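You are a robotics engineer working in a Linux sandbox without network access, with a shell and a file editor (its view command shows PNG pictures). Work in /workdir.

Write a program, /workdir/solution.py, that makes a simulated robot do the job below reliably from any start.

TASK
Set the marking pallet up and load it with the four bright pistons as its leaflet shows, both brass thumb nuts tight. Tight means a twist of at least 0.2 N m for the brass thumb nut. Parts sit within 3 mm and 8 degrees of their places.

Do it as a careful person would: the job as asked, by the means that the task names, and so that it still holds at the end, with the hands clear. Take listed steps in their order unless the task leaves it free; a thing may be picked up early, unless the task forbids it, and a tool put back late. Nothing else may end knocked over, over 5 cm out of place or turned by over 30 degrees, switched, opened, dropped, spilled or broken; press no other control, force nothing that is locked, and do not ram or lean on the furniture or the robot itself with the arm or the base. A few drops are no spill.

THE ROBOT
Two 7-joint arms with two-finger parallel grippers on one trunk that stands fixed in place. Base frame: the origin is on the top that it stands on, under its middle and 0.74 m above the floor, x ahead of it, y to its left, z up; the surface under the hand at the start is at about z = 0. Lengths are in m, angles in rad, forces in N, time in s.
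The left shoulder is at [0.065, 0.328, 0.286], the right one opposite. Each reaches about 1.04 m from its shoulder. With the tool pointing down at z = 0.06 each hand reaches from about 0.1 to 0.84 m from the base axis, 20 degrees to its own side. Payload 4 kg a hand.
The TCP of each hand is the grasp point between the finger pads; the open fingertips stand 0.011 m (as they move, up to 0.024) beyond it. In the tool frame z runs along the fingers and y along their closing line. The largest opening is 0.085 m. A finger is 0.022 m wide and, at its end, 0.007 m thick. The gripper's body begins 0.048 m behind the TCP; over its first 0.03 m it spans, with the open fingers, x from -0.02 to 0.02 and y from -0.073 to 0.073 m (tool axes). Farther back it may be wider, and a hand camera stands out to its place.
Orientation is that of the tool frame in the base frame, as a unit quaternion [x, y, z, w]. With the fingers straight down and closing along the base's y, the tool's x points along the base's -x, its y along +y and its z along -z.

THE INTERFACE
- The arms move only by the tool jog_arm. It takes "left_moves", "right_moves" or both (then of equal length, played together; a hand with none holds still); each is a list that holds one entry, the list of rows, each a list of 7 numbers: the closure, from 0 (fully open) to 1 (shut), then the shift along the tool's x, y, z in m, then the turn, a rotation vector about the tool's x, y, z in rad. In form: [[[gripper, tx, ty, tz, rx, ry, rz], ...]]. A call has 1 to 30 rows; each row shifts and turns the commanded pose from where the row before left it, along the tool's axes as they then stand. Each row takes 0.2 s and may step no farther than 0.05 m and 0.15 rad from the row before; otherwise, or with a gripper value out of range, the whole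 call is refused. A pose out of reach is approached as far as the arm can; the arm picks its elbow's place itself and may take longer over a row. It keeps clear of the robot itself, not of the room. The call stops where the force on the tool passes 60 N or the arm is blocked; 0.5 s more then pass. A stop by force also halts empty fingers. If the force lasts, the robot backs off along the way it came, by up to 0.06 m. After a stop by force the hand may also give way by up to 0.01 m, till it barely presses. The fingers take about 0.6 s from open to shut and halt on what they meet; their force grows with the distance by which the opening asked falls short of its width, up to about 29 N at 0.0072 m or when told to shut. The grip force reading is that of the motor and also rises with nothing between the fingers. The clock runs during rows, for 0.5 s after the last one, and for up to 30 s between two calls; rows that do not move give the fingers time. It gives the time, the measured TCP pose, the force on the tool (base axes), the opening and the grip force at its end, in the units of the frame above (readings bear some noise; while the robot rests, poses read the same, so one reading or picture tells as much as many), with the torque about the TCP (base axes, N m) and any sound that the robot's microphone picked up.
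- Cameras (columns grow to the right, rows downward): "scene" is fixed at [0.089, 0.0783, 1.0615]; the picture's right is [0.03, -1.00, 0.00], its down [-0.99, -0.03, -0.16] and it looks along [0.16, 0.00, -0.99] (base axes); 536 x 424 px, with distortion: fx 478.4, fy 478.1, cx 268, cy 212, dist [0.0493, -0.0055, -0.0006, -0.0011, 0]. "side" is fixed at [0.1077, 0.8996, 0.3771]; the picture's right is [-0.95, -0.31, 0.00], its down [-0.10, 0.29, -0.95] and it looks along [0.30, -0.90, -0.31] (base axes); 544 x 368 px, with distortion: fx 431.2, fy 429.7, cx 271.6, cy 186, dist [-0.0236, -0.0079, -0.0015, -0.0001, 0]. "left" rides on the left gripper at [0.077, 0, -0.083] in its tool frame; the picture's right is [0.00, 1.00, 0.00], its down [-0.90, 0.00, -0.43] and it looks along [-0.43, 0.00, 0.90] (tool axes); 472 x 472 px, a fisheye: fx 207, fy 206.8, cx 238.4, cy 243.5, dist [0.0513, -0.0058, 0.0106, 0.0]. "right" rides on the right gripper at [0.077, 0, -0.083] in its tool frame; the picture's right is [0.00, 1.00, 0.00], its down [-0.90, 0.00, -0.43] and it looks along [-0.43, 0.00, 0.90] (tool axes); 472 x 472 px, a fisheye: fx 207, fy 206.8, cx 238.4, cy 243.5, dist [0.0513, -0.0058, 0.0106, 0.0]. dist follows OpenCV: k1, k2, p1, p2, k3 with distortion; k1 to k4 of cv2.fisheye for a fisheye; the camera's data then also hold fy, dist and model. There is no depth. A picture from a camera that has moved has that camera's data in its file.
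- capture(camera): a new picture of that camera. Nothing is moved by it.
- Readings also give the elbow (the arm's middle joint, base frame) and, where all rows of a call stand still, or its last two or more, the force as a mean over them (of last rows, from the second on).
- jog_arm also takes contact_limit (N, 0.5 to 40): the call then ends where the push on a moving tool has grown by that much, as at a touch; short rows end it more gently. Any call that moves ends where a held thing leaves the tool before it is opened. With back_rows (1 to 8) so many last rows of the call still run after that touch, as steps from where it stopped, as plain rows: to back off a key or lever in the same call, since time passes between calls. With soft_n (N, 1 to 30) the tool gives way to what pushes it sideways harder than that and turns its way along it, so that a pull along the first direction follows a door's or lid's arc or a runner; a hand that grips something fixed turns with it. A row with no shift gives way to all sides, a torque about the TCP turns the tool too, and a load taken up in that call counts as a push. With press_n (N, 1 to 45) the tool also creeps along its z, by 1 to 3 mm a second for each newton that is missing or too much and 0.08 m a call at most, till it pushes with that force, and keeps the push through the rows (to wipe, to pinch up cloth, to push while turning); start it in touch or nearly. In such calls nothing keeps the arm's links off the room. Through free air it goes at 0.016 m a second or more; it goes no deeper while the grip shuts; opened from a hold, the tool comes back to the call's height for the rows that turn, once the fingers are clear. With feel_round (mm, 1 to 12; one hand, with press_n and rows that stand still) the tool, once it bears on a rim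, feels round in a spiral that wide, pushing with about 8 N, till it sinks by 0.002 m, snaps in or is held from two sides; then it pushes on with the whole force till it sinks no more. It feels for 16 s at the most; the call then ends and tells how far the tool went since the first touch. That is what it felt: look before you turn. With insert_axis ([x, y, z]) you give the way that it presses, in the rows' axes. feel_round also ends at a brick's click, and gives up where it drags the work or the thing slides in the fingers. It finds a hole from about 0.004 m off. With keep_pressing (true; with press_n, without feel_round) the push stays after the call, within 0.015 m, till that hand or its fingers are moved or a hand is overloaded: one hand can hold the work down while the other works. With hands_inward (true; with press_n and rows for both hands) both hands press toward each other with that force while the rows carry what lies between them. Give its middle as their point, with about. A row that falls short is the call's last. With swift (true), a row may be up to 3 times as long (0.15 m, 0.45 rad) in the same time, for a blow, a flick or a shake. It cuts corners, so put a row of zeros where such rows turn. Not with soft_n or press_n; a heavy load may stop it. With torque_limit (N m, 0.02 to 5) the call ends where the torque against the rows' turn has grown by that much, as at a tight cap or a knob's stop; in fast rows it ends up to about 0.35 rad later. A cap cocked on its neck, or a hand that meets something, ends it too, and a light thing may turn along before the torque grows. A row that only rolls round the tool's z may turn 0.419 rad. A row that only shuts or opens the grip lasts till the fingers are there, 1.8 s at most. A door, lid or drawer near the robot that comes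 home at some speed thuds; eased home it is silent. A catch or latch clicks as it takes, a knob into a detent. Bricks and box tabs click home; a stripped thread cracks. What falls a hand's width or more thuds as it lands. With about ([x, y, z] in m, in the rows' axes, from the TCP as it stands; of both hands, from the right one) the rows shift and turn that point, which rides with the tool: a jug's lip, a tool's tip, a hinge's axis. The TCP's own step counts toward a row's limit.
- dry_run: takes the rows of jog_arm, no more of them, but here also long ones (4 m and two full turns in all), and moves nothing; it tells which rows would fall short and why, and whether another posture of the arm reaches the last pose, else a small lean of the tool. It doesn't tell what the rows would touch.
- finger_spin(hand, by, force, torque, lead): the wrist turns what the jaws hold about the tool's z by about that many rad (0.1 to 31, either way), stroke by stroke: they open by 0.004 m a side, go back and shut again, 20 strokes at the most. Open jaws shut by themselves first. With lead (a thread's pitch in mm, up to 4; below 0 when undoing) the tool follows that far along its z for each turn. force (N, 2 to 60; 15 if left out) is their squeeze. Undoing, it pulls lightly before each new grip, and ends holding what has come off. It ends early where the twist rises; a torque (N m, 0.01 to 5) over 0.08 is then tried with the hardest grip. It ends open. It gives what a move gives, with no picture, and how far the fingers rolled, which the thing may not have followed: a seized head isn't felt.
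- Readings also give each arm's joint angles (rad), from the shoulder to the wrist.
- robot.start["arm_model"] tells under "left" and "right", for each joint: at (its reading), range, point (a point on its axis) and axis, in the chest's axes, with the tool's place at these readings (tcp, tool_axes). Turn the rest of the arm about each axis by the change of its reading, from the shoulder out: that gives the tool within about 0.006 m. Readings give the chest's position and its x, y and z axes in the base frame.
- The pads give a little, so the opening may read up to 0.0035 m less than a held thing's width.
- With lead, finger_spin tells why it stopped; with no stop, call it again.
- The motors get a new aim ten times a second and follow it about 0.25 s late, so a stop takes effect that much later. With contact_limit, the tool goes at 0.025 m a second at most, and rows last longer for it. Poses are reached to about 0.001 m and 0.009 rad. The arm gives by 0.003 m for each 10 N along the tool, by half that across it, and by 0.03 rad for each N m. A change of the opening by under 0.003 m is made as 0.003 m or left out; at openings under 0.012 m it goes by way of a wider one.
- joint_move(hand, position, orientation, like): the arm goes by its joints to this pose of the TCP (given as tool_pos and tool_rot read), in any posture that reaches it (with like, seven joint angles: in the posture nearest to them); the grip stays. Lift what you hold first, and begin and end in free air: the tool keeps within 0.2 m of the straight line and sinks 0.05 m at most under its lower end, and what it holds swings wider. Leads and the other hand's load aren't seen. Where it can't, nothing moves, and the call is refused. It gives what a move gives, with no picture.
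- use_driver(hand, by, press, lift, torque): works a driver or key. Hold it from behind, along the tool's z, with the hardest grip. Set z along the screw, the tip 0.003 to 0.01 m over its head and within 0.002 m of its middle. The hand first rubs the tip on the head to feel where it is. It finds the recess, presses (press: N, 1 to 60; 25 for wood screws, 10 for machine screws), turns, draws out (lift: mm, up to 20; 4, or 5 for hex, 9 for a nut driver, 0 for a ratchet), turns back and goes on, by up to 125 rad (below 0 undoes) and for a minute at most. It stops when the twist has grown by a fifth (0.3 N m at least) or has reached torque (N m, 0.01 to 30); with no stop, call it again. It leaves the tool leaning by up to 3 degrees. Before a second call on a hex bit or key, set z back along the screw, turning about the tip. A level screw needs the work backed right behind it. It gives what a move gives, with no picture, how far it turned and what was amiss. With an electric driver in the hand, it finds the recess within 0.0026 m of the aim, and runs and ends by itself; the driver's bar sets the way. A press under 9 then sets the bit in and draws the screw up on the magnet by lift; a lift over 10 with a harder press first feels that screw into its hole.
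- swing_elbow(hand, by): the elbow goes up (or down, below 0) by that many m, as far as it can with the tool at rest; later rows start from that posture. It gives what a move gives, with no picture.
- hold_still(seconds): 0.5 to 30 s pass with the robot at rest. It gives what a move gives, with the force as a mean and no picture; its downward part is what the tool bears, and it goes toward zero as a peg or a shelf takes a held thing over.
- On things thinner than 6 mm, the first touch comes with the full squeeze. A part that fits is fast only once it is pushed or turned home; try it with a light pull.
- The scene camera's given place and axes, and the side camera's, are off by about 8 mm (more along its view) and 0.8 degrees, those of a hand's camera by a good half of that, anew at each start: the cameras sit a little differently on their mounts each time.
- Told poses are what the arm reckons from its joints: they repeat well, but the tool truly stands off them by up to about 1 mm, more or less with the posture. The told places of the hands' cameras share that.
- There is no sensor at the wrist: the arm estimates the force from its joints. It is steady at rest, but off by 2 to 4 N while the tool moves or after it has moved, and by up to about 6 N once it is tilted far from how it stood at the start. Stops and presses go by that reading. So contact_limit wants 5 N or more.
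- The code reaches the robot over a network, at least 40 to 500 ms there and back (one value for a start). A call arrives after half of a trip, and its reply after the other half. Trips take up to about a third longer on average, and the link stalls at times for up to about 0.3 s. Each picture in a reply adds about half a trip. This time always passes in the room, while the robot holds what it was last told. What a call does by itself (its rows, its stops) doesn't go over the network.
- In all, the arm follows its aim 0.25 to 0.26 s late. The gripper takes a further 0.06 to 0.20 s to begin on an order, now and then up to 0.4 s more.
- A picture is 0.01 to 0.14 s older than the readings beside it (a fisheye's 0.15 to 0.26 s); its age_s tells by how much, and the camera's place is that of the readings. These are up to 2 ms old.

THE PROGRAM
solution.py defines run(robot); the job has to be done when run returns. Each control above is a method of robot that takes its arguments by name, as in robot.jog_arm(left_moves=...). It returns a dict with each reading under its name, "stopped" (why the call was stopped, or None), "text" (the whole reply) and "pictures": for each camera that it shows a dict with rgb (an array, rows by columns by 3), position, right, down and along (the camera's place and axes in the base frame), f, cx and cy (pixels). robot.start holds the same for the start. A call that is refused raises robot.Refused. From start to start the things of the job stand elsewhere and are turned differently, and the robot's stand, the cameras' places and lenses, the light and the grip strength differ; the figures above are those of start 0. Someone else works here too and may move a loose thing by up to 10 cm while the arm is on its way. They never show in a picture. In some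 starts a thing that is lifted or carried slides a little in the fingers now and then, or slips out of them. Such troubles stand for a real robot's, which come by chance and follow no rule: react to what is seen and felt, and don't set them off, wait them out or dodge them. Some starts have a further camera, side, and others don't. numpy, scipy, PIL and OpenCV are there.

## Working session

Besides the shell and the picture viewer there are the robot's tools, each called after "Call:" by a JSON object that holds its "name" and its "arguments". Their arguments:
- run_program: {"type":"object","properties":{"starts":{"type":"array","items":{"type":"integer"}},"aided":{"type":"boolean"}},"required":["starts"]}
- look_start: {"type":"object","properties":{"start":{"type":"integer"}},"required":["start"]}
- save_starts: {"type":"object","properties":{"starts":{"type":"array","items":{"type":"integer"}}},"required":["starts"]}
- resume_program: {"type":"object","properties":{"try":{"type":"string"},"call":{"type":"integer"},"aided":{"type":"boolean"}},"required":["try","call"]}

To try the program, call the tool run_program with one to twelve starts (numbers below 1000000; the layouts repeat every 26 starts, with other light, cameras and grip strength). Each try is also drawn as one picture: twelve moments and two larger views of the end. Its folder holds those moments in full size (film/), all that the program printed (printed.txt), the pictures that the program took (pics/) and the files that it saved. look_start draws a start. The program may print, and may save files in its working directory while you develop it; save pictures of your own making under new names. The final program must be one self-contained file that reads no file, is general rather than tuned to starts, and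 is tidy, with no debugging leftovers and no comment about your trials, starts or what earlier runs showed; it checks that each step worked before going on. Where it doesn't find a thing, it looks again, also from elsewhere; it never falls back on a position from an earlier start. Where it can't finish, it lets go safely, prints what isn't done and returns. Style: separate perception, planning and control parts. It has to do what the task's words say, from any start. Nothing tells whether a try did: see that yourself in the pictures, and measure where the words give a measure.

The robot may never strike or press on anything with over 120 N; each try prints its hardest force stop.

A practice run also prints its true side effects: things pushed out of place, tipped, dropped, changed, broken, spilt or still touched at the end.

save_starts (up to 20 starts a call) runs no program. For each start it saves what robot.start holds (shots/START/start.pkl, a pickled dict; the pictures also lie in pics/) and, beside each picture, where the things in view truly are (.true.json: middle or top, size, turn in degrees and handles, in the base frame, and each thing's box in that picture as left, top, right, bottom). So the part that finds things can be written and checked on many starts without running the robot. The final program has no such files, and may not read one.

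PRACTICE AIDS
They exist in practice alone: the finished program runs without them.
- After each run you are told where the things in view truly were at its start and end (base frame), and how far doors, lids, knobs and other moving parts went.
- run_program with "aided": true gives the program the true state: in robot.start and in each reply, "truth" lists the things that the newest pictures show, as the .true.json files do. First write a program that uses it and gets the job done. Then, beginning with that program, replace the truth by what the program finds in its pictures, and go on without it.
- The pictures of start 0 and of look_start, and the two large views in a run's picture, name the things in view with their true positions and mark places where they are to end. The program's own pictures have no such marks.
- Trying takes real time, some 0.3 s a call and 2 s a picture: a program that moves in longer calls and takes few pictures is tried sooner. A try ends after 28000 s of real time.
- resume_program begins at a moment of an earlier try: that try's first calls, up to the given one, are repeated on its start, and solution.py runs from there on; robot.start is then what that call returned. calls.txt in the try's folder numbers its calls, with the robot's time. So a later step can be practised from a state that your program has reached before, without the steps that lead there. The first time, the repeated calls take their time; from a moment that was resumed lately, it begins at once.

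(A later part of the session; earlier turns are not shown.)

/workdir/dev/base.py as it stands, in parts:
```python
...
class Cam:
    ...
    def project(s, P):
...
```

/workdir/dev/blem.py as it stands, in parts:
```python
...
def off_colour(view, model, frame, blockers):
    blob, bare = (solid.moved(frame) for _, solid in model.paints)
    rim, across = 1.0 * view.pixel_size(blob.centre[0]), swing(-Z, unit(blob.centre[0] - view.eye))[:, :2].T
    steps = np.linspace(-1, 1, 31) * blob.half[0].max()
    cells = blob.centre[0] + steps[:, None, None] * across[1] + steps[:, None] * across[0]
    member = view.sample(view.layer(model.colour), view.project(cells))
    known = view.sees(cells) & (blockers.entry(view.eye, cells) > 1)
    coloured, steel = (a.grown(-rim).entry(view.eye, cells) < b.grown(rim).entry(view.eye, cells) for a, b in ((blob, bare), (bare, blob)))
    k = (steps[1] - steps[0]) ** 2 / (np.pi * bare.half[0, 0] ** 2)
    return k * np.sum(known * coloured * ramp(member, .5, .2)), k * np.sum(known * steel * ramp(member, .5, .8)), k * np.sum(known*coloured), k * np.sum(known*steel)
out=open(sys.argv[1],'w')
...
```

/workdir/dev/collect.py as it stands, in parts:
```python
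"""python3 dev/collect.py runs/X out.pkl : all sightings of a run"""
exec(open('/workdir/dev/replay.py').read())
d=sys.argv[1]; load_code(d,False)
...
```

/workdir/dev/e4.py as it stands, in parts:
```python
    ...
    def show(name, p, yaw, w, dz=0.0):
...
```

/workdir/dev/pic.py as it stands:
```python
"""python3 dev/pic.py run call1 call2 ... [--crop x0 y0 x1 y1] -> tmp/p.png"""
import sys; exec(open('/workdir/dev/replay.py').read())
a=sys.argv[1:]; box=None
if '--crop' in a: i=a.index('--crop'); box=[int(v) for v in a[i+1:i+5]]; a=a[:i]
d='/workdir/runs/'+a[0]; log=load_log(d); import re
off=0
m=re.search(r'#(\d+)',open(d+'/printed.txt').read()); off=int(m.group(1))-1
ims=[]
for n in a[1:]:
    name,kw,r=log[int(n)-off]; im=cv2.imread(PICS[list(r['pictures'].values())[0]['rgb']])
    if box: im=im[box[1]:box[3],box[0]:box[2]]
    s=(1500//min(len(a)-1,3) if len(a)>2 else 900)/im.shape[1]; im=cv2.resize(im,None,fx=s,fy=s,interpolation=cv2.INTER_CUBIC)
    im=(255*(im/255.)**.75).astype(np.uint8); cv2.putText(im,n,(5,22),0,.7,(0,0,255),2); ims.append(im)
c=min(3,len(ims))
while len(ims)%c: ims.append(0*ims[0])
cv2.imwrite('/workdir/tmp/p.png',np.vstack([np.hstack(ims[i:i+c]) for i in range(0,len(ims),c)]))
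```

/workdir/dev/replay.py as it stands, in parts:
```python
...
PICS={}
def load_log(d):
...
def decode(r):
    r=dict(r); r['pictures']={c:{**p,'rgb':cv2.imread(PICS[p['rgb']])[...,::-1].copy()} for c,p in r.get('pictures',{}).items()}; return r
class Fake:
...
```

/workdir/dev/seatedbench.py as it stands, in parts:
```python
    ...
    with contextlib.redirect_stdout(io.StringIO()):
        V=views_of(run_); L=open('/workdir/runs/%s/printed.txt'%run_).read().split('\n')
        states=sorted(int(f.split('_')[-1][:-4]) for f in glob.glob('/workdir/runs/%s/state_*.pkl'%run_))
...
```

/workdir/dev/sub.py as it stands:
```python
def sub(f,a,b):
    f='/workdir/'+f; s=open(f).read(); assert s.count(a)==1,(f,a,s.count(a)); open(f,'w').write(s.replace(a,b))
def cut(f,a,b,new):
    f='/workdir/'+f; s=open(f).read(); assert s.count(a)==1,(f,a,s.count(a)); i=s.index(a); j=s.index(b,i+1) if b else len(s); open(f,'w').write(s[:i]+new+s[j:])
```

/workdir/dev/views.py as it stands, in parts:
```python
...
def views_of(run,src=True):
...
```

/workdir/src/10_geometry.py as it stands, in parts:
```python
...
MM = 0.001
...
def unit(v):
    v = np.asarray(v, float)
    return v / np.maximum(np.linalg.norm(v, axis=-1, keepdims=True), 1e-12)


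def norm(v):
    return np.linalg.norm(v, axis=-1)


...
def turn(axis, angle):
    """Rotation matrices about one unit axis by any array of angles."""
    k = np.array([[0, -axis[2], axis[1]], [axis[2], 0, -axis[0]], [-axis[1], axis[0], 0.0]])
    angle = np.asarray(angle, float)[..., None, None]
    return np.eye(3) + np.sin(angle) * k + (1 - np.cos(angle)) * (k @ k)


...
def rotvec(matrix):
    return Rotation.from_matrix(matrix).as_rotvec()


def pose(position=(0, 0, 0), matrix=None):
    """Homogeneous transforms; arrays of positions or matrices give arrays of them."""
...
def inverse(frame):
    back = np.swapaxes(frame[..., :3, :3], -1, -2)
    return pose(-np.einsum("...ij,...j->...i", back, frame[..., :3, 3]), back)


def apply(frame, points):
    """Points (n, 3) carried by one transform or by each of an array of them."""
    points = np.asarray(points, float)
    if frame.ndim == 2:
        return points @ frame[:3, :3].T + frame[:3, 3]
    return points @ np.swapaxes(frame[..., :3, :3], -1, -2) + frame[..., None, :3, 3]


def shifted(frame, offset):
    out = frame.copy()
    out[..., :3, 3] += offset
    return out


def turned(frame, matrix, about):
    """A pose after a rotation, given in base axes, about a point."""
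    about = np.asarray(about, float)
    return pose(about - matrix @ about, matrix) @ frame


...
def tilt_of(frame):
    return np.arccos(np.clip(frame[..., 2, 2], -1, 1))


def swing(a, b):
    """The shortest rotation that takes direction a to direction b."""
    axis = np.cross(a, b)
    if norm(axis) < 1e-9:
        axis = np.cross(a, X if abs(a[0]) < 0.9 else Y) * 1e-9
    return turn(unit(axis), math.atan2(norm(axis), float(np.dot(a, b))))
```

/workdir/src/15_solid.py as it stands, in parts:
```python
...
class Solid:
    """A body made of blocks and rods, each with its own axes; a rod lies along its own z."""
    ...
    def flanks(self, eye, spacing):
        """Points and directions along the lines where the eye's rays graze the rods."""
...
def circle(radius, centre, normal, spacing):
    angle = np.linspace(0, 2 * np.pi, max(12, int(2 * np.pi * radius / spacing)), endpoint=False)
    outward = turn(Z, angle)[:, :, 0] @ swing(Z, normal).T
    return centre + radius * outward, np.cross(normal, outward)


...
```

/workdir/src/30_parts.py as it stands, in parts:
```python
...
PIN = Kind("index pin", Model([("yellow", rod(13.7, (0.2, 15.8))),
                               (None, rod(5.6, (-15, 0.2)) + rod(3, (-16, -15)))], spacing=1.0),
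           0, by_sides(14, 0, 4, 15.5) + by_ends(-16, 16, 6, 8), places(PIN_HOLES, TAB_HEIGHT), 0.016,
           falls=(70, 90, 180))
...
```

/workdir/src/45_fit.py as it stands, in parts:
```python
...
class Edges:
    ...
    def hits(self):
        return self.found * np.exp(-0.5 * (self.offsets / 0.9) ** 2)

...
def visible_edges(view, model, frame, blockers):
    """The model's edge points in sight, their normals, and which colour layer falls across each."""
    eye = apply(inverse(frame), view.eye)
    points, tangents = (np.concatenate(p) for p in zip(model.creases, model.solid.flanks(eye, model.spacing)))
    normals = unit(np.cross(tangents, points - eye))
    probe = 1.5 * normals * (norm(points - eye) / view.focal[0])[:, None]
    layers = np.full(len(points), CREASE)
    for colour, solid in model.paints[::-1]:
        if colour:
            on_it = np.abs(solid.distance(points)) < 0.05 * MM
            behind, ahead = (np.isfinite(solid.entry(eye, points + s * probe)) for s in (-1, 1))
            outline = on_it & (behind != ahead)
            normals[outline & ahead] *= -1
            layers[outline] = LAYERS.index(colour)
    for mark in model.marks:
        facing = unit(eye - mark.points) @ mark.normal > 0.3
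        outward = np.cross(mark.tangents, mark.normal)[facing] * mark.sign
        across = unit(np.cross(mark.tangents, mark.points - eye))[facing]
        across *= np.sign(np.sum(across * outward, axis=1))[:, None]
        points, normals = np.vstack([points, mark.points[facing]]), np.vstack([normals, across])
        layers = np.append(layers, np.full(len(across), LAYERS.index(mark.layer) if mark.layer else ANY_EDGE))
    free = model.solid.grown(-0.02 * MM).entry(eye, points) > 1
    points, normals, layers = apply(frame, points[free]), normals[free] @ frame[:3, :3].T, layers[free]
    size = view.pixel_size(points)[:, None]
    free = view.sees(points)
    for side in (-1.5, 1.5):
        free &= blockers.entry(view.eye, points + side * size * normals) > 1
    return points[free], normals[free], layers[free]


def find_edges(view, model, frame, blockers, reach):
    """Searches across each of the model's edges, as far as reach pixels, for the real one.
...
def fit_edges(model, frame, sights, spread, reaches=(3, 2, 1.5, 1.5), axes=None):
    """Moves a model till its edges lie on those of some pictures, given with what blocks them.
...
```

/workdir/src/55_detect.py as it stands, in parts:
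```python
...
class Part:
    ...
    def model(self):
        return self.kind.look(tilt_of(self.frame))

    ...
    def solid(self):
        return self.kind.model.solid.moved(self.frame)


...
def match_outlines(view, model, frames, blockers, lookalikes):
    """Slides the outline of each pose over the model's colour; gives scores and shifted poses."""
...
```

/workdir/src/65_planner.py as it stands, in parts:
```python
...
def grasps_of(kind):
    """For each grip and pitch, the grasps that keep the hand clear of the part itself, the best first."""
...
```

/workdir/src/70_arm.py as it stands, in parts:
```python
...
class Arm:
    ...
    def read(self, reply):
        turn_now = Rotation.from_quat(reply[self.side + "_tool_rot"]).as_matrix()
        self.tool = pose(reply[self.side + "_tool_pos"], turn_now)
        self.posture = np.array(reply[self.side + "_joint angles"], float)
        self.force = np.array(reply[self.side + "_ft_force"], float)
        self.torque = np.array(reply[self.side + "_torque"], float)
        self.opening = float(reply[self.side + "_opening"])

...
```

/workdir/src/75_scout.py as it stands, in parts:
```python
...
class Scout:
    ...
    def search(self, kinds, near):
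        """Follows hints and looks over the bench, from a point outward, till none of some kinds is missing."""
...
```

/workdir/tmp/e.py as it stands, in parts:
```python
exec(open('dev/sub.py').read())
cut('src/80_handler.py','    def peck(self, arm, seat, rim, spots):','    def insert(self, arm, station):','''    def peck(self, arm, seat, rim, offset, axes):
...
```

```bash
cd /workdir && cat > tmp/b.py <<'EOF'
import numpy as np
R=[l.split() for f in ('tmp/b1','tmp/b2') for l in open(f)]
for r in R:
    a=[float(x) for x in r[8:16]]; r.append(a[4]+a[5]-a[0]-a[1])
for k in ('blue_spigot','red_spigot','index_pin'):
  for name,sel in (('seated',lambda r:r[5]=='1'),('up',lambda r:r[5]=='0' and float(r[4])<40),('fallen',lambda r:r[5]=='0' and float(r[4])>=40)):
    A=np.array([r[-1] for r in R if r[2]==k and sel(r)])
    if len(A): print(k,name,len(A),np.percentile(A,[0,1,2,10,50,90]).round(2))
import collections
G=collections.defaultdict(list)
for r in R: G[r[0],r[2],tuple(round(int(x)/8) for x in r[3].split(',')),round(float(r[4])/30),r[5]].append(r)
for k,rs in G.items():
    bad=[r for r in rs if r[-1]<-.2]
    if bad: print(k[0],k[1],rs[0][3],'tilt',rs[0][4],'seated',k[4],'%d/%d'%(len(bad),len(rs)),' '.join('%s:%.1f'%(r[1],r[-1]) for r in bad[:8]))
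EOF
python3 tmp/b.py
```

```text
blue_spigot seated 1006 [-1.79  0.26  0.44  0.85  0.93  1.07]
blue_spigot up 96 [-1.06 -1.    0.23  0.86  1.02  1.18]
blue_spigot fallen 36 [-1.18 -1.14 -1.11  1.06  1.38  1.76]
red_spigot seated 823 [-1.41  0.    0.05  0.84  0.96  1.19]
red_spigot up 153 [0.01 0.6  0.66 0.83 1.06 1.35]
index_pin seated 1055 [-1.78 -1.41 -1.16  0.    0.75  0.97]
index_pin up 588 [-1.6  -1.15 -0.99  0.03  0.65  1.05]
index_pin fallen 105 [-0.47 -0.38 -0.36 -0.11  0.11  0.82]
034_start100 index_pin 83,184 tilt 0 seated 0 3/9 66:-0.3 160:-0.3 163:-1.0
034_start100 blue_spigot 213,117 tilt 22 seated 0 2/2 91:-1.0 94:-1.1
034_start100 blue_spigot 82,-164 tilt 40 seated 0 2/2 180:-1.2 183:-1.1
034_start82 index_pin 177,520 tilt 0 seated 0 2/8 32:-0.3 152:-0.7
034_start82 blue_spigot 397,227 tilt 0 seated 1 1/54 400:-1.8
034_start82 red_spigot 400,307 tilt 0 seated 1 1/43 190:-1.2
034_start82 red_spigot 318,231 tilt 0 seated 1 1/36 228:-1.4
034_start82 index_pin 441,306 tilt 0 seated 1 23/24 208:-1.0 211:-0.6 216:-0.7 243:-1.0 287:-1.2 298:-0.8 301:-1.4 314:-1.1
034_start82 index_pin 439,225 tilt 0 seated 1 1/28 347:-1.5
034_start82 index_pin 276,232 tilt 0 seated 1 3/23 305:-1.1 317:-0.2 405:-1.3
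034_start75 index_pin 211,96 tilt 0 seated 0 2/14 78:-1.1 86:-0.2
034_start75 index_pin 175,403 tilt 0 seated 0 1/5 146:-0.7
034_start75 red_spigot 326,12 tilt 0 seated 1 1/19 174:-1.2
034_start75 index_pin 443,99 tilt 0 seated 1 2/10 154:-0.7 159:-0.7
031_start68 index_pin 164,295 tilt 0 seated 0 2/6 60:-1.0 63:-0.7
031_start68 index_pin 157,159 tilt 0 seated 0 1/9 137:-0.6
031_start72 index_pin 495,-53 tilt 0 seated 0 1/13 180:-0.6
031_start72 blue_spigot 319,98 tilt 1 seated 1 1/60 405:-1.2
031_start72 blue_spigot 398,16 tilt 0 seated 1 1/44 168:-0.9
031_start72 index_pin 440,17 tilt 0 seated 1 1/27 346:-0.9
031_start72 index_pin 441,96 tilt 0 seated 1 1/29 346:-0.6
030_start64 index_pin 268,665 tilt 0 seated 0 2/8 100:-0.4 103:-0.7
030_start64 index_pin 222,267 tilt 0 seated 1 2/53 204:-0.4 213:-0.2
029_start52 index_pin 147,205 tilt 0 seated 0 4/8 60:-0.5 65:-0.5 69:-0.4 72:-1.1
029_start52 blue_spigot 379,25 tilt 0 seated 1 1/10 263:-0.9
029_start52 red_spigot 299,27 tilt 0 seated 1 1/13 266:-1.0
029_start52 index_pin 257,28 tilt 0 seated 1 1/9 271:-1.1
028_start34 index_pin 197,409 tilt 0 seated 0 2/41 80:-1.1 85:-0.9
034_start76 index_pin 398,663 tilt 0 seated 1 3/14 176:-0.6 181:-0.4 188:-1.1
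034_start99 index_pin 217,479 tilt 0 seated 1 1/10 251:-1.4
031_start69 index_pin 178,120 tilt 0 seated 0 1/13 112:-0.8
031_start69 index_pin 269,94 tilt 0 seated 1 2/13 168:-0.5 176:-0.5
031_start69 index_pin 271,15 tilt 0 seated 1 2/7 240:-0.6 245:-0.2
031_start74 index_pin 560,340 tilt 179 seated 0 4/47 377:-0.4 415:-0.4 419:-0.3 532:-0.5
031_start74 index_pin 562,342 tilt 179 seated 0 2/12 320:-0.3 473:-0.3
030_start63 index_pin 509,357 tilt 0 seated 0 1/8 176:-0.6
030_start63 index_pin 194,288 tilt 0 seated 0 6/12 62:-1.2 65:-1.2 70:-1.6 82:-1.6 85:-1.0 135:-0.6
030_start63 index_pin 512,213 tilt 0 seated 0 1/12 173:-0.5
030_start63 index_pin 206,339 tilt 0 seated 0 3/18 65:-1.1 70:-0.5 85:-1.4
030_start63 index_pin 262,298 tilt 0 seated 1 2/11 152:-0.9 155:-1.2
030_start63 index_pin 426,218 tilt 0 seated 1 3/15 184:-1.2 189:-0.6 196:-1.4
030_start63 index_pin 261,220 tilt 0 seated 1 5/7 216:-0.8 235:-1.5 247:-0.7 250:-1.1 255:-0.6
030_start66 index_pin 186,683 tilt 0 seated 0 1/9 94:-1.0
030_start66 blue_spigot 381,526 tilt 0 seated 1 1/19 237:-1.3
030_start66 red_spigot 300,532 tilt 0 seated 1 1/22 240:-1.4
030_start66 index_pin 258,535 tilt 0 seated 1 2/8 240:-1.5 245:-1.6
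029_start55 index_pin 34,847 tilt 0 seated 0 1/4 120:-0.6
029_start55 index_pin 234,516 tilt 0 seated 1 3/5 266:-1.4 269:-1.0 274:-1.2
028_start36 index_pin 502,718 tilt 0 seated 0 1/10 207:-1.6
028_start36 red_spigot 421,393 tilt 0 seated 1 1/29 197:-0.3
028_start36 index_pin 458,311 tilt 0 seated 1 1/79 305:-1.0
028_start36 index_pin 298,400 tilt 0 seated 1 2/86 1372:-1.2 1377:-0.8
028_start36 index_pin 295,319 tilt 0 seated 1 8/70 339:-0.4 969:-0.2 982:-0.2 995:-0.4 1008:-0.2 1384:-0.9 1401:-1.0 1427:-0.9
```

```bash
cd /workdir && cat > tmp/c.py <<'EOF'
exec(open('/workdir/dev/replay.py').read()); import re
R=[l.split() for f in ('tmp/b1','tmp/b2') for l in open(f)]
for r in R:
    a=[float(x) for x in r[8:16]]; r.append(a[4]+a[5]-a[0]-a[1])
bad=[r for r in R if r[2]=='index_pin' and r[-1]<-.5]
true=[r for r in bad if r[0]=='034_start82' and r[3].startswith('44') and r[3].endswith(('305','306','307'))][::3][:8]
false=[r for r in bad if not(r[0]=='034_start82')]; false=false[::max(1,len(false)//24)][:24]
ims=[]; logs={}
for r in true+false:
    d='runs/'+r[0]
    if d not in logs: logs[d]=load_log(d),int(re.search(r'#(\d+)',open(d+'/printed.txt').read()).group(1))-1,dict(PICS)
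    log,off,P=logs[d]; name,kw,rr=log[int(r[1])-off]; im=cv2.imread(P[list(rr['pictures'].values())[0]['rgb']])
    x,y=int(r[16]),int(r[17]); im=cv2.getRectSubPix(im,(48,48),(x,y)); im=cv2.resize(im,(180,180),interpolation=cv2.INTER_CUBIC); cv2.putText(im,'%s %s %.1f'%(r[0][9:],r[1],r[-1]),(2,14),0,.5,(0,0,255),1); ims.append(im)
while len(ims)%8: ims.append(0*ims[0])
cv2.imwrite('tmp/p.png',np.vstack([np.hstack(ims[i:i+8]) for i in range(0,len(ims),8)]))
EOF
python3 tmp/c.py
```

```text
(no output)
```

View /workdir/tmp/p.png

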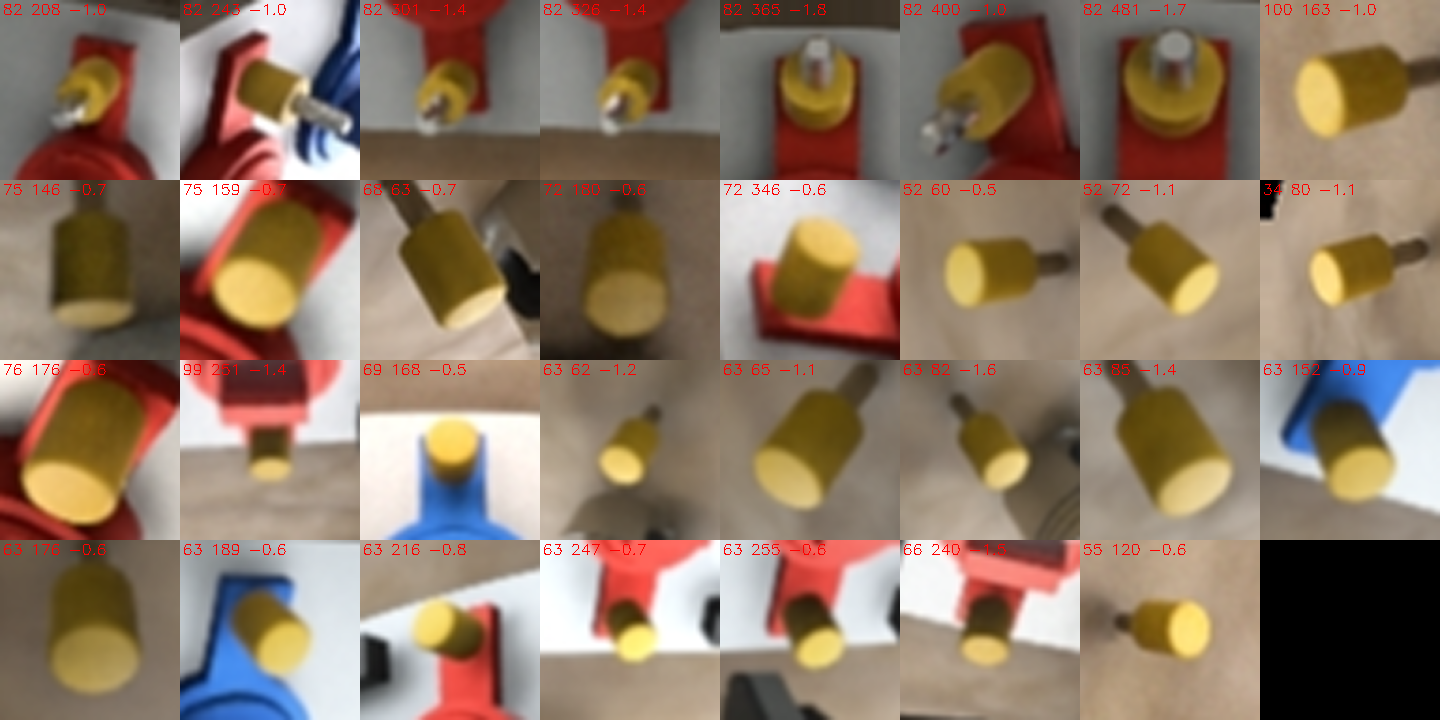

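```bash
cd /workdir && sed -i 's/known \* coloured \* ramp(member, .5, .2))/known * coloured * view.sample(view.layer("grey"), view.project(cells)))/; s/ramp(member, .5, .8)/ramp(member, .2, .6)/' dev/blem.py && export OMP_NUM_THREADS=1 OPENBLAS_NUM_THREADS=1
python3 dev/blem.py tmp/b1 034_start100 034_start82 034_start75 031_start68 031_start72 030_start62 030_start64 029_start52 028_start34 > /dev/null &
python3 dev/blem.py tmp/b2 034_start76 034_start99 031_start69 031_start74 030_start63 030_start66 029_start55 028_start36 028_start37 >/dev/null; wait; python3 tmp/b.py; grep "034_start82 .* index_pin 44.,30" tmp/b1 | awk '{print $2, $7, $9,$10,$13,$14}' | tr '\n' ';'
```

```text
blue_spigot seated 1006 [-1.07  0.41  0.55  0.85  0.93  1.07]
blue_spigot up 96 [-0.88 -0.51  0.19  0.82  1.01  1.15]
blue_spigot fallen 36 [-0.97 -0.87 -0.77  0.48  1.12  1.23]
red_spigot seated 823 [-0.73  0.02  0.27  0.86  0.96  1.19]
red_spigot up 153 [0.   0.18 0.36 0.84 1.05 1.3 ]
index_pin seated 1055 [-0.77 -0.18  0.    0.29  0.81  1.01]
index_pin up 588 [-0.08  0.    0.    0.2   0.67  1.09]
index_pin fallen 105 [-1.06 -0.97 -0.93 -0.78 -0.34  0.1 ]
034_start100 blue_spigot 213,117 tilt 22 seated 0 2/2 91:-0.9 94:-0.5
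034_start100 blue_spigot 82,-164 tilt 40 seated 0 2/2 180:-1.0 183:-0.7
034_start82 blue_spigot 397,227 tilt 0 seated 1 1/54 400:-0.4
034_start82 red_spigot 400,307 tilt 0 seated 1 1/43 190:-0.5
034_start82 index_pin 441,306 tilt 0 seated 1 11/24 287:-0.3 298:-0.3 314:-0.3 326:-0.2 365:-0.6 383:-0.2 397:-0.4 405:-0.2
031_start72 blue_spigot 319,98 tilt 1 seated 1 1/60 405:-1.1
029_start52 blue_spigot 379,25 tilt 0 seated 1 1/10 263:-0.4
029_start52 red_spigot 299,27 tilt 0 seated 1 1/13 266:-0.3
031_start74 index_pin 242,-4 tilt 180 seated 0 2/2 227:-0.6 230:-0.6
031_start74 index_pin 560,340 tilt 179 seated 0 44/47 246:-0.3 257:-0.6 261:-0.4 265:-0.3 268:-0.2 277:-0.5 281:-0.5 324:-0.4
031_start74 index_pin 562,342 tilt 179 seated 0 11/12 285:-0.5 297:-1.0 301:-0.7 305:-0.7 308:-0.4 316:-0.9 320:-0.8 458:-0.7
030_start66 blue_spigot 381,526 tilt 0 seated 1 1/19 237:-0.8
030_start66 red_spigot 300,532 tilt 0 seated 1 1/22 240:-0.7
208 1.09 0.31 0.00 0.00 0.16;211 0.74 0.10 0.00 0.00 0.15;216 0.83 0.07 0.00 0.00 0.19;243 1.20 0.08 0.00 0.04 0.00;287 1.05 0.33 0.00 0.00 0.05;298 1.23 0.30 0.00 0.00 0.02;301 1.09 0.01 0.00 0.00 0.01;314 1.23 0.28 0.00 0.00 0.00;317 1.09 0.02 0.00 0.00 0.08;323 1.23 0.13 0.00 0.00 0.13;326 1.09 0.25 0.00 0.00 0.01;351 1.23 0.07 0.00 0.00 0.00;354 1.09 0.11 0.00 0.00 0.19;357 0.71 0.00 0.00 0.00 0.01;365 0.96 0.58 0.00 0.00 0.01;380 1.23 0.04 0.00 0.00 0.09;383 1.09 0.25 0.00 0.00 0.03;397 1.09 0.50 0.00 0.00 0.06;400 0.79 0.17 0.00 0.00 0.10;405 0.88 0.42 0.00 0.00 0.17;478 0.99 0.60 0.00 0.00 0.10;481 0.66 0.95 0.00 0.00 0.18;486 0.78 0.78 0.00 0.00 0.12;490 1.23 0.00 0.00 0.00 0.14;
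```

```bash
cd /workdir && cat > tmp/s.py <<'EOF'
import glob,re,collections,numpy as np
S=collections.defaultdict(list); H=collections.defaultdict(list)
for f in sorted(glob.glob('runs/0[23]*/printed.txt')):
    if int(f[5:8])<22: continue
    kind=None
    for l in open(f):
        m=re.match(r'== PICK (.*?) \(',l)
        if m: kind=m.group(1)
        m=re.match(r'     seated (.*?) \(.*sc (\S+) .*vs goal d',l)
        if m: S[m.group(1)].append(float(m.group(2)))
        m=re.match(r'     held sup (\S+)',l)
        if m: H[kind].append(float(m.group(1)))
for k in S: print(k,len(S[k]),'seated',np.percentile(S[k],[0,2,5,10,25,50]).round(2),'held',np.percentile(H[k],[0,2,5,10,25,50]).round(2))
EOF
python3 tmp/s.py; grep -n "" runs/034_start82/printed.txt | sed -n '/#360 /,/#380 /p' | cut -c1-190; python3 dev/pic.py 034_start82 357 365 368 371 376 380 --crop 170 200 310 340
```

```text
blue spigot 87 seated [0.69 0.71 0.73 0.75 0.77 0.81] held [0.28 0.34 0.39 0.54 0.75 0.8 ]
red spigot 79 seated [0.69 0.71 0.73 0.75 0.78 0.81] held [0.6  0.67 0.7  0.71 0.75 0.8 ]
index pin 173 seated [0.   0.5  0.66 0.69 0.76 0.85] held [0.   0.5  0.53 0.58 0.68 0.74]
wide piston 75 seated [0.37 0.49 0.57 0.66 0.72 0.8 ] held [0.27 0.29 0.34 0.62 0.72 0.79]
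narrow piston 74 seated [0.41 0.56 0.63 0.7  0.75 0.82] held [0.46 0.56 0.66 0.71 0.75 0.8 ]
key 35 seated [0.71 0.72 0.74 0.77 0.8  0.84] held [0.65 0.69 0.72 0.76 0.79 0.84]
spacer sleeve 70 seated [0.82 0.84 0.84 0.87 0.89 0.91] held [0.55 0.59 0.61 0.76 0.81 0.86]
mask plate 25 seated [0.81 0.83 0.85 0.85 0.86 0.87] held [0.69 0.7  0.72 0.74 0.76 0.77]
thumb nut 99 seated [0.65 0.71 0.73 0.76 0.78 0.81] held [0.7  0.71 0.74 0.76 0.8  0.82]
584:  #360 capture
585:     focus index pin (490.2 142.7 14.7) yaw -6.9 tilt 1.0 sc 1.04 gr 0.61 S d [ 0.1 -0.1 -0. ] r [-0.  -0.  -1.2]
586:  #361 l jog_a  [488.9 147.2  42.3] e[ 0.4  0.2 -0. ] F[ 0.6 -0.1  0.6] op 14.0 t 1109 
587:  #362 l jog_a  [488.5 147.3 164. ] e[-0.   0.3  0.3] F[2.4 0.4 1.1] op 14.0 t 1112 
588:== PUT (279.0 312.3 24.0) yaw -114.3 tilt 0.0 cost 1.0
589:  #363 l joint  [284.1 311.8 164. ] e F[1.2 0.5 1.3] op 14.0 t 1118 
590:  #364 l jog_a  [284.1 311.8 163.8] e[ 0.2 -0.3  0.3] F[1.2 0.7 1.3] op 14.0 t 1119 
591:  #365 capture
592:     held sup 0.79 n 78 shift [ 0.5 -0.7  5.4] rot [ -0.  -45.4  -0. ]
593:     pallet sup 0.87 n 589 d [ 0.9  0.  -0.1] r [ 0.2 -0.1 -0.1]
594:== PUT (279.1 311.9 24.0) yaw 80.8 tilt 0.0 cost 1.7
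595:  #366 l joint  [291.9 315.3 165.1] e F[1.4 2.4 1.5] op 14.0 t 1130 
596:  #367 l jog_a  [291.9 315.4 165.2] e[-0.3 -0.2 -0.3] F[1.4 2.3 1.4] op 14.0 t 1130 
597:  #368 capture
598:     held sup 0.83 n 71 shift [-1.4  1.1  1.4] rot [ 0.  -1.2  0. ]
599:     pallet sup 0.86 n 386 d [0.6 0.1 0.3] r [ 0. -0.  0.]
600:  #369 l jog_a  [293.1 314.6 165.1] e[ 0.6  0.3 -0.4] F[0.6 2.3 0.3] op 14.0 t 1132 
601:  #370 l jog_a {'contact_limit': 12} [292.6 314.3  78.2] e[ 0.1 -0.   0.1] F[0.8 1.3 1.1] op 14.0 t 1137 
602:  #371 capture
603:     held sup 0.78 n 71 shift [-0.1  0.2  0.1] rot [-0.  -0.6  0. ]
604:     pallet sup 0.88 n 348 d [-0.3  0.1  0.4] r [ 0.1 -0.1  0. ]
605:     tab hole off by [ 0.4  0.1 -0. ]
606:  #372 l jog_a  [293.5 315.2  78.3] e[0.7 0.9 0.2] F[1.4 1.8 0.6] op 14.0 t 1139 
607:  #373 l jog_a {'contact_limit': 8} [294.  314.8  55.4] e[1.2 0.5 2.3] F[1.2 1.1 1.2] op 14.0 t 1142 stopped in row 9: TOUCH
608:  #374 l jog_a  [294.1 314.8  56.1] e[1.3 0.5 0.7] F[1.1 1.1 1.2] op 22.7 t 1143 
609:  #375 l jog_a  [293.3 314.8 106.6] e[0.5 0.5 1.2] F[1.  1.5 1.4] op 22.7 t 1145 
610:  #376 capture
611:     seated index pin (280.1 312.7 24.0) yaw 80.6 tilt 0.1 sc 0.69 gr 0.92 S vs release d [ 1.1 -0.8  0. ] r [-0.  -0.1  0. ] vs goal d [-1.   0.9  0. ] r [0.  0.1 0. ]
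612:     tab hole off by [ 0.2 -0.1 -0. ]
613:     pallet sup 0.86 n 391 d [0.2 0.1 0.4] r [ 0.1 -0.1  0.1]
614:  #377 l jog_a  [293.8 314.4 165.5] e[ 0.5 -0.4 -0. ] F[1.5 2.3 1.1] op 22.7 t 1148 
615:== INSPECT
616:  #378 l joint  [436.4 170.7 153.9] e F[ 1.7 -0.5  0.3] op 22.7 t 1151 
617:  #379 l jog_a  [436.5 171.1 154.8] e[-0.   0.2  0.5] F[0.6 0.4 1.3] op 85.3 t 1152 
618:  #380 capture
```

View /workdir/tmp/p.png

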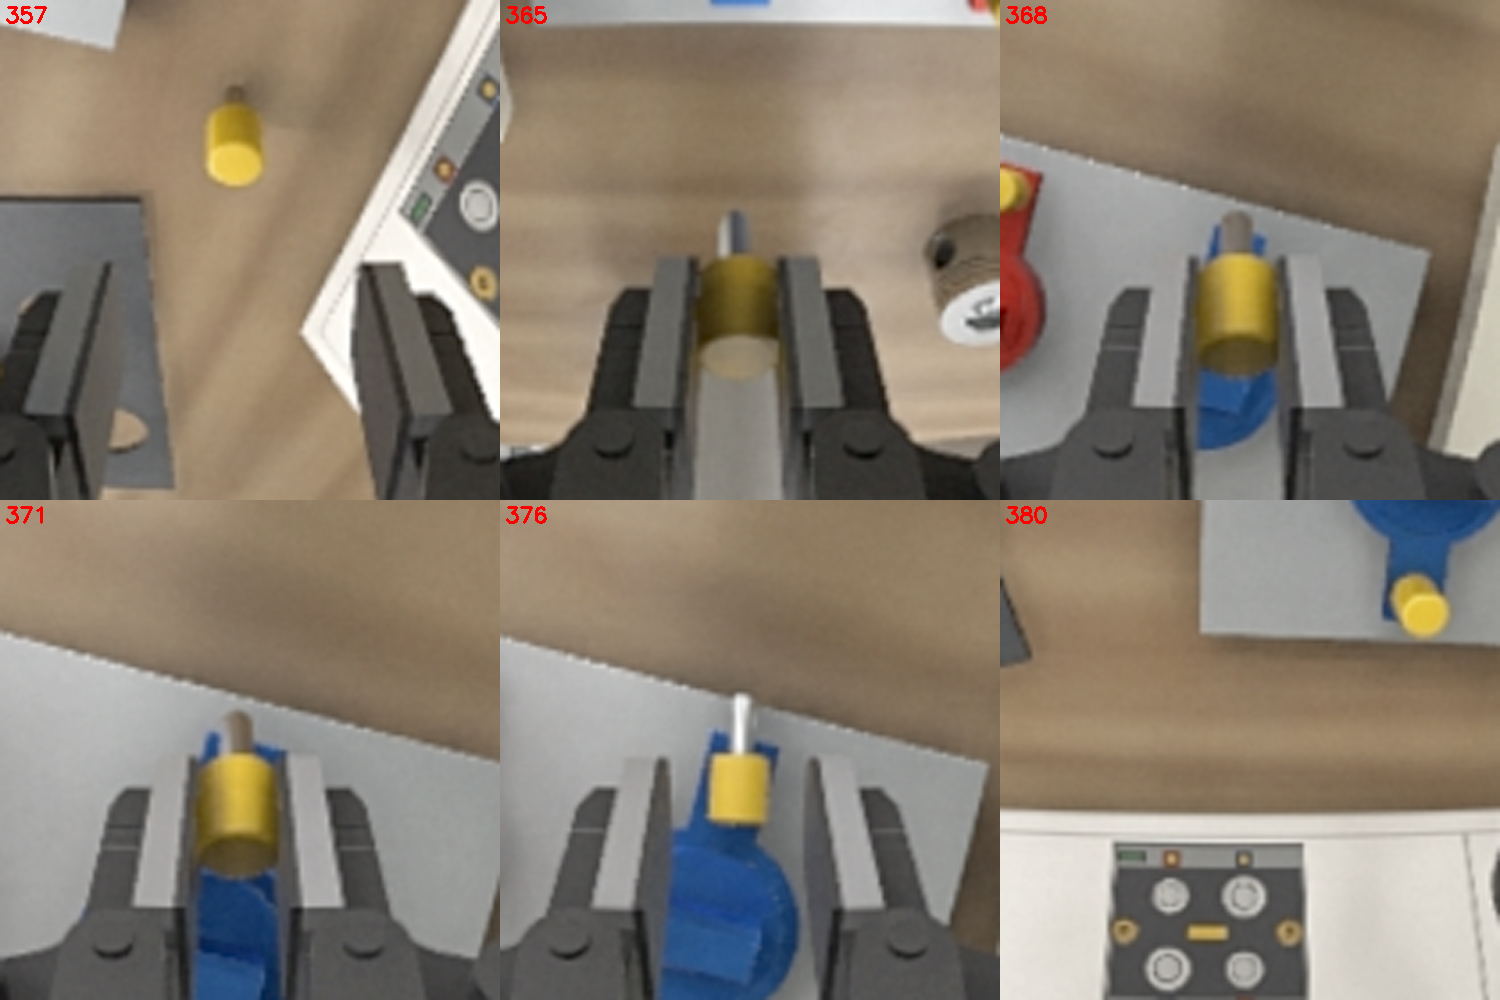

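```bash
cd /workdir && cat > tmp/h.py <<'EOF'
import sys; exec(open('/workdir/dev/views.py').read())
run_=sys.argv[1]
with contextlib.redirect_stdout(io.StringIO()): V=views_of(run_)
g=PIN.grips[0]; ims=[]
for n in map(int,sys.argv[2:]):
    v=V[n]; hold=inverse(min(grasps_of(PIN)[len([p for p in g.pitches if p])-1:len(g.pitches)+3],key=lambda gs:abs(np.pi-tilt_of(gs[0].tool)))[0].tool)
    print(n,'hold',show(hold),'lean',180-np.degrees(tilt_of(v.tool)))
    tool=v.tool; pivot=apply(hold,g.centre); axes=swing(tool[:3,2],-Z)@tool[:3,:3]; res=[]
    for swung in (0,-7,7,-16,16,-28,28,-45,45):
        guess=tool@turned(hold,turn(Y,math.radians(swung)),pivot)
        for slid in (0,3,6,10):
            f=fit_edges(PIN.model,shifted(guess,-slid*MM*Z),[(v,v.blockers)],(.35,.5,1.5,.3,3 if swung else .7,1.5),(4,3,2,1.5),axes)
            H=inverse(tool)@f.frame; o,F=match_outlines(v,PIN.model,f.frame[None],v.blockers,Solid())
            res.append((f.support,f.counts[0],o[0],swung,slid,np.degrees(rotvec(H[:3,:3]@hold[:3,:3].T))[1],(apply(H,PIN.model.middle)-apply(hold,PIN.model.middle))*1e3,f.frame))
    for r in sorted(res,key=lambda r:-r[0])[:9]: print('   sup %.2f n %d out %.2f swung %d slid %d -> %.1f'%r[:6],r[6].round(1))
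EOF
python3 tmp/h.py 034_start82 365 2>&1 | grep -v "^     "; grep -n "held sup" runs/034_start82/printed.txt | sed -n 9,30p; sed -n '/^def overlay/,/^def /p' dev/replay.py
```

```text
365 hold (-0.0 -0.0 28.2) yaw 0.0 tilt 180.0 lean 14.831930817732314
   sup 0.82 n 68 out 0.72 swung -28 slid 10 -> -32.9 [ 0.4 -0.8  5.3]
   sup 0.80 n 73 out 0.72 swung -28 slid 3 -> -31.9 [ 0.9 -0.3  5.2]
   sup 0.77 n 70 out 0.70 swung -28 slid 6 -> -31.6 [ 0.7 -0.3  5.4]
   sup 0.74 n 77 out 0.74 swung -16 slid 6 -> -29.4 [ 0.9 -0.5  5.4]
   sup 0.58 n 46 out 0.71 swung -16 slid 0 -> -17.9 [ 0.2 -0.6  2.2]
   sup 0.57 n 44 out 0.73 swung -16 slid 3 -> -20.2 [ 0.3 -0.3  2.9]
   sup 0.55 n 56 out 0.71 swung -45 slid 6 -> -43.3 [-0.1 -0.3  3.8]
   sup 0.55 n 44 out 0.73 swung -28 slid 0 -> -23.1 [ 0.3 -0.2  3.2]
   sup 0.52 n 43 out 0.71 swung -7 slid 3 -> -15.3 [ 0.2 -0.5  2. ]
301:     held sup 0.64 n 51 shift [-0.3 -0.6 -1.2] rot [ 0.1 -0.9  0. ]
306:     held sup 0.68 n 65 shift [-0.2 -0.1 -0.2] rot [-0.  -0.7 -0. ]
335:     held sup 0.76 n 48 shift [-0.4 -0.8 -0.2] rot [-0.1 -0.2  0. ]
340:     held sup 0.73 n 65 shift [-0.1 -0.3  0.4] rot [-0.1  0.3  0. ]
368:     held sup 0.88 n 41 shift [-0.1  0.6  0.1] rot [ 0.1 -0.3  0. ]
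373:     held sup 0.90 n 42 shift [ 0.1 -0.   0.4] rot [0.1 0.1 0. ]
402:     held sup 0.80 n 47 shift [0.1 0.1 1.8] rot [-0.4 -0.1  1.3]
407:     held sup 0.75 n 47 shift [-0.3  0.2 -0.2] rot [-0.9 -0.   2.7]
467:     held sup 0.76 n 47 shift [-0.   0.3  1.3] rot [ 0.  -0.4 -0.9]
472:     held sup 0.80 n 47 shift [-0.2 -0.1 -0.2] rot [-0.  -0.2  0.4]
553:     held sup 0.78 n 62 shift [-0.6  0.1  3. ] rot [-0.   1.6  0. ]
558:     held sup 0.79 n 70 shift [-0.5  0.4  0.5] rot [-0.  1.  0.]
592:     held sup 0.79 n 78 shift [ 0.5 -0.7  5.4] rot [ -0.  -45.4  -0. ]
598:     held sup 0.83 n 71 shift [-1.4  1.1  1.4] rot [ 0.  -1.2  0. ]
603:     held sup 0.78 n 71 shift [-0.1  0.2  0.1] rot [-0.  -0.6  0. ]
644:     held sup 0.83 n 270 shift [-1.  -0.4  0.5] rot [ 0.2  0.  -0. ]
649:     held sup 0.81 n 264 shift [ 0.3 -0.5  0.1] rot [-0.1 -0.2  0. ]
699:     held sup 0.75 n 183 shift [-1.1  0.7  0.5] rot [-0.3 -0.1 -0.7]
704:     held sup 0.84 n 183 shift [ 0.9 -0.3 -0.8] rot [ 0.3 -0.2  0.9]
730:     held sup 0.89 n 325 shift [-1.3  0.3  0.8] rot [-0.1 -0.5 -0.1]
735:     held sup 0.94 n 328 shift [-0.2 -0.1  0. ] rot [-0.1  0.1 -0.1]
768:     held sup 0.79 n 267 shift [-0.9 -0.7 -0.5] rot [ 0.1 -0.1  0. ]
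```

```bash
cd /workdir && grep -n "def overlay" -A12 dev/replay.py | head -40; cat > tmp/h2.py <<'EOF'
import sys; exec(open('/workdir/dev/views.py').read())
with contextlib.redirect_stdout(io.StringIO()): V=views_of('034_start82')
g=PIN.grips[0]; ims=[]
for n in (365,368):
    v=V[n]; hold=pose([0,0,.0282],turn(Y,np.pi)); tool=v.tool; pivot=apply(hold,g.centre); axes=swing(tool[:3,2],-Z)@tool[:3,:3]
    for swung,slid in ((0,0),(-16,3),(-28,3),(-28,10)):
        guess=tool@turned(hold,turn(Y,math.radians(swung)),pivot)
        f=fit_edges(PIN.model,shifted(guess,-slid*MM*Z),[(v,v.blockers)],(2,.5,1.5,.3,3,1.5),(4,3,2,1.5),axes)
        H=inverse(tool)@f.frame; e=find_edges(v,PIN.model,f.frame,v.blockers,1.5)
        x0,y0,S=205,250,6; im=cv2.resize(v.bytes[y0:y0+70,x0:x0+60,::-1],None,fx=S,fy=S,interpolation=cv2.INTER_CUBIC)
        for p,h in zip(v.project(e.points),e.hits()): cv2.circle(im,tuple(int(c) for c in ((p-[x0,y0]+.5)*S)),2,(0,255,0) if h>.5 else (0,0,255),-1)
        cv2.putText(im,'%.2f n%d %.0f'%(f.support,f.counts[0],np.degrees(rotvec(H[:3,:3]@hold[:3,:3].T))[1]),(3,20),0,.7,(255,255,255),2); ims.append(im)
cv2.imwrite('tmp/p.png',np.vstack([np.hstack(ims[:4]),np.hstack(ims[4:])]))
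EOF
python3 tmp/h2.py
```

```text
(no output)
```

View /workdir/tmp/p.png

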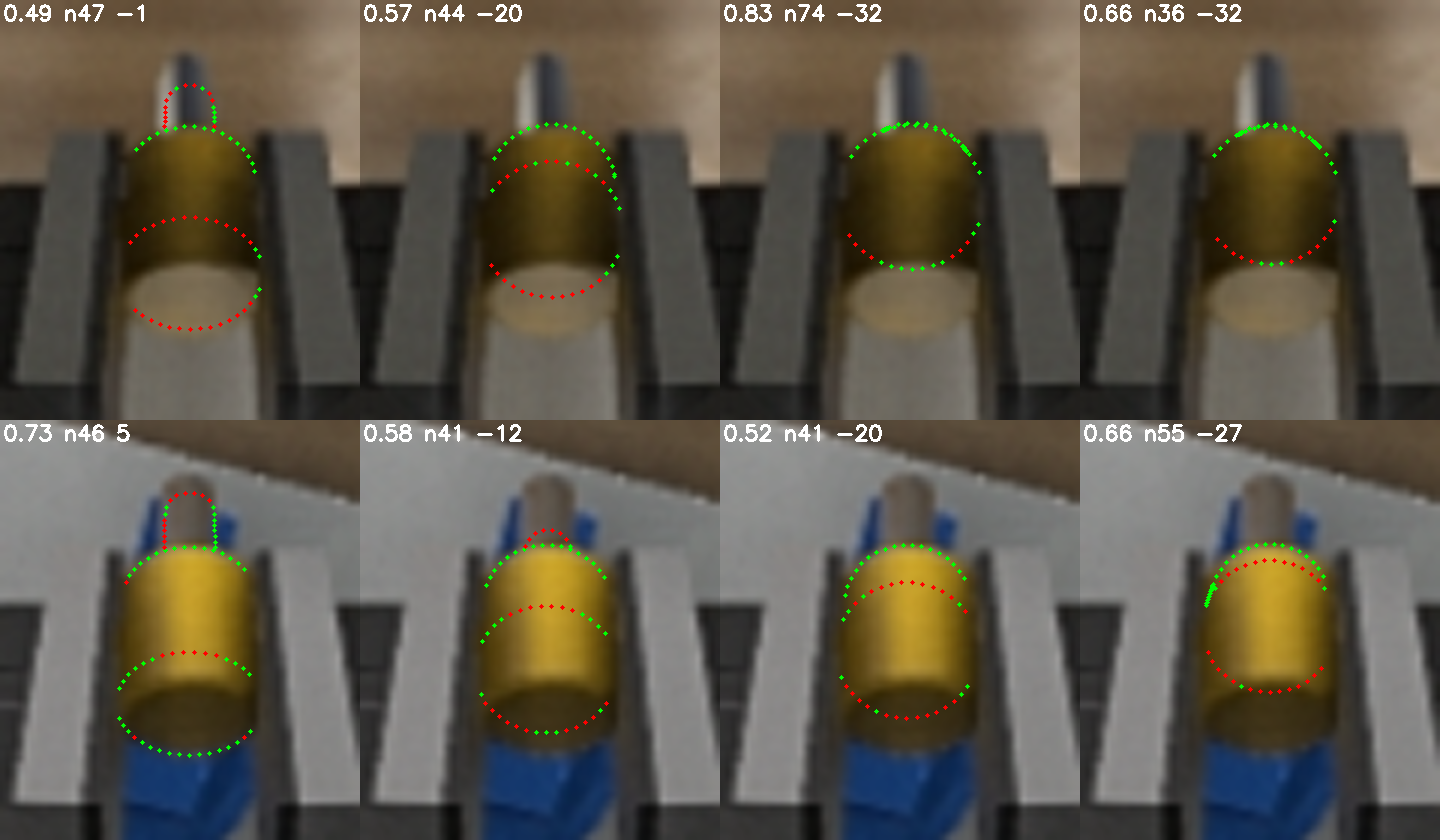

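```bash
cd /workdir && python3 - <<'EOF'
exec(open('dev/sub.py').read())
sub('src/45_fit.py','''    points, tangents = (np.concatenate(p) for p in zip(model.creases, model.solid.flanks(eye, model.spacing)))
''','''    points, tangents = (np.concatenate(p) for p in zip(model.creases, model.solid.flanks(eye, model.spacing)))
    side_on = norm(np.cross(tangents, unit(points - eye))) > 0.5 * (np.arange(len(points)) * 0.618 % 1)
    points, tangents = points[side_on], tangents[side_on]
''')
sub('src/45_fit.py','''    """The model's edge points in sight, their normals, and which colour layer falls across each."""
''','''    """The model's edge points in sight, their normals, and which colour layer falls across each.

    Edges that are seen nearly end on are thinned out, for their points crowd together in the picture.
    """
''')
EOF
sed -n 90,115p src/15_solid.py; python3 build.py dev >/dev/null; sed -i 's/for swung,slid in .*/for swung,slid in ((7,0),(16,0),(28,0),(-28,3)):/' tmp/h2.py; python3 tmp/h2.py;  python3 tmp/h.py 034_start82 365 368 2>&1 | grep -v "^     "; grep -n "def load_code" -A8 dev/replay.py
```

```text
    def creases(self, spacing):
        """Points along all sharp edges, and the edges' directions there."""
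        points, tangents = [np.zeros((0, 3))], [np.zeros((0, 3))]
        for centre, axes, half, is_round in zip(*vars(self).values()):
            if is_round:
                edges = [circle(half[0], end * half[2] * Z, Z, spacing) for end in (-1, 1)]
            else:
                edges = [line(np.roll([-1, a, b], i) * half, np.roll([1, a, b], i) * half, spacing)
                         for i in range(3) for a in (-1, 1) for b in (-1, 1)]
            points += [p @ axes.T + centre for p, _ in edges]
            tangents += [t @ axes.T for _, t in edges]
        return np.concatenate(points), np.concatenate(tangents)

    def flanks(self, eye, spacing):
        """Points and directions along the lines where the eye's rays graze the rods."""
        edges = [(np.zeros((0, 3)), np.zeros((0, 3)))]
        for centre, axes, half, _ in zip(*vars(self[self.round]).values()):
            x, y, _ = (eye - centre) @ axes
            if math.hypot(x, y) > 1.05 * half[0]:
                for side in (-1, 1):
                    angle = math.atan2(y, x) + side * math.acos(half[0] / math.hypot(x, y))
                    foot = centre + half[0] * axes @ [math.cos(angle), math.sin(angle), 0]
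                    edges.append(line(foot - half[2] * axes[:, 2], foot + half[2] * axes[:, 2], spacing))
        return tuple(np.concatenate(values) for values in zip(*edges))


365 hold (-0.0 -0.0 28.2) yaw 0.0 tilt 180.0 lean 14.831930817732314
   sup 0.73 n 44 out 0.73 swung -16 slid 6 -> -32.4 [ 0.7 -0.4  4.8]
   sup 0.72 n 41 out 0.73 swung -28 slid 3 -> -33.0 [ 0.7 -0.4  4.9]
   sup 0.72 n 43 out 0.72 swung -28 slid 10 -> -32.9 [ 0.4 -0.4  5.4]
   sup 0.70 n 41 out 0.72 swung -28 slid 6 -> -33.0 [ 0.6 -0.4  5.1]
   sup 0.58 n 45 out 0.72 swung -16 slid 0 -> -18.2 [ 0.3 -0.6  2.3]
   sup 0.56 n 43 out 0.73 swung -28 slid 0 -> -23.2 [ 0.3 -0.3  3.2]
   sup 0.54 n 42 out 0.72 swung -16 slid 3 -> -20.1 [ 0.3 -0.4  2.8]
   sup 0.54 n 50 out 0.71 swung -45 slid 6 -> -42.0 [-0.1 -0.5  4.1]
   sup 0.54 n 48 out 0.71 swung -45 slid 3 -> -42.7 [-0.  -0.4  3.8]
368 hold (-0.0 -0.0 28.2) yaw 0.0 tilt 180.0 lean 30.340524862030378
   sup 0.78 n 56 out 0.81 swung 16 slid 0 -> 19.3 [ 0.2  0.8 -1.6]
   sup 0.78 n 62 out 0.81 swung 16 slid 3 -> 19.1 [-0.4  0.7 -0.8]
   sup 0.77 n 56 out 0.82 swung 28 slid 3 -> 21.6 [-0.1  0.7 -1.1]
   sup 0.77 n 59 out 0.82 swung 28 slid 6 -> 21.7 [-0.8  0.6 -0.3]
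   sup 0.77 n 56 out 0.82 swung 16 slid 6 -> 18.5 [-1.   0.8 -0. ]
   sup 0.76 n 55 out 0.81 swung 28 slid 0 -> 21.8 [ 0.4  0.7 -1.8]
   sup 0.72 n 48 out 0.83 swung 7 slid 3 -> 8.0 [-0.3  0.4 -0.6]
   sup 0.71 n 47 out 0.82 swung 7 slid 0 -> 6.7 [ 0.4  0.5 -1.7]
   sup 0.71 n 46 out 0.84 swung 0 slid 0 -> 0.2 [ 1.3  0.4 -2.7]
31:def load_code(d,src=False):
32-    text=open(d+'/solution.py').read()
33-    if src:
34-        import build; text=build.source()+'\nRESUME=None\n'+open('/workdir/dev/hooks.py').read()
35-    exec(compile(text,'sol','exec'),globals())
36-    lib=open('/workdir/dev/lib.py').read()
37-    exec(lib[lib.index('def crop('):],globals())
38-def play(d,upto=10**6,quiet=True):
39-    with contextlib.redirect_stdout(io.StringIO() if quiet else sys.stdout):
```

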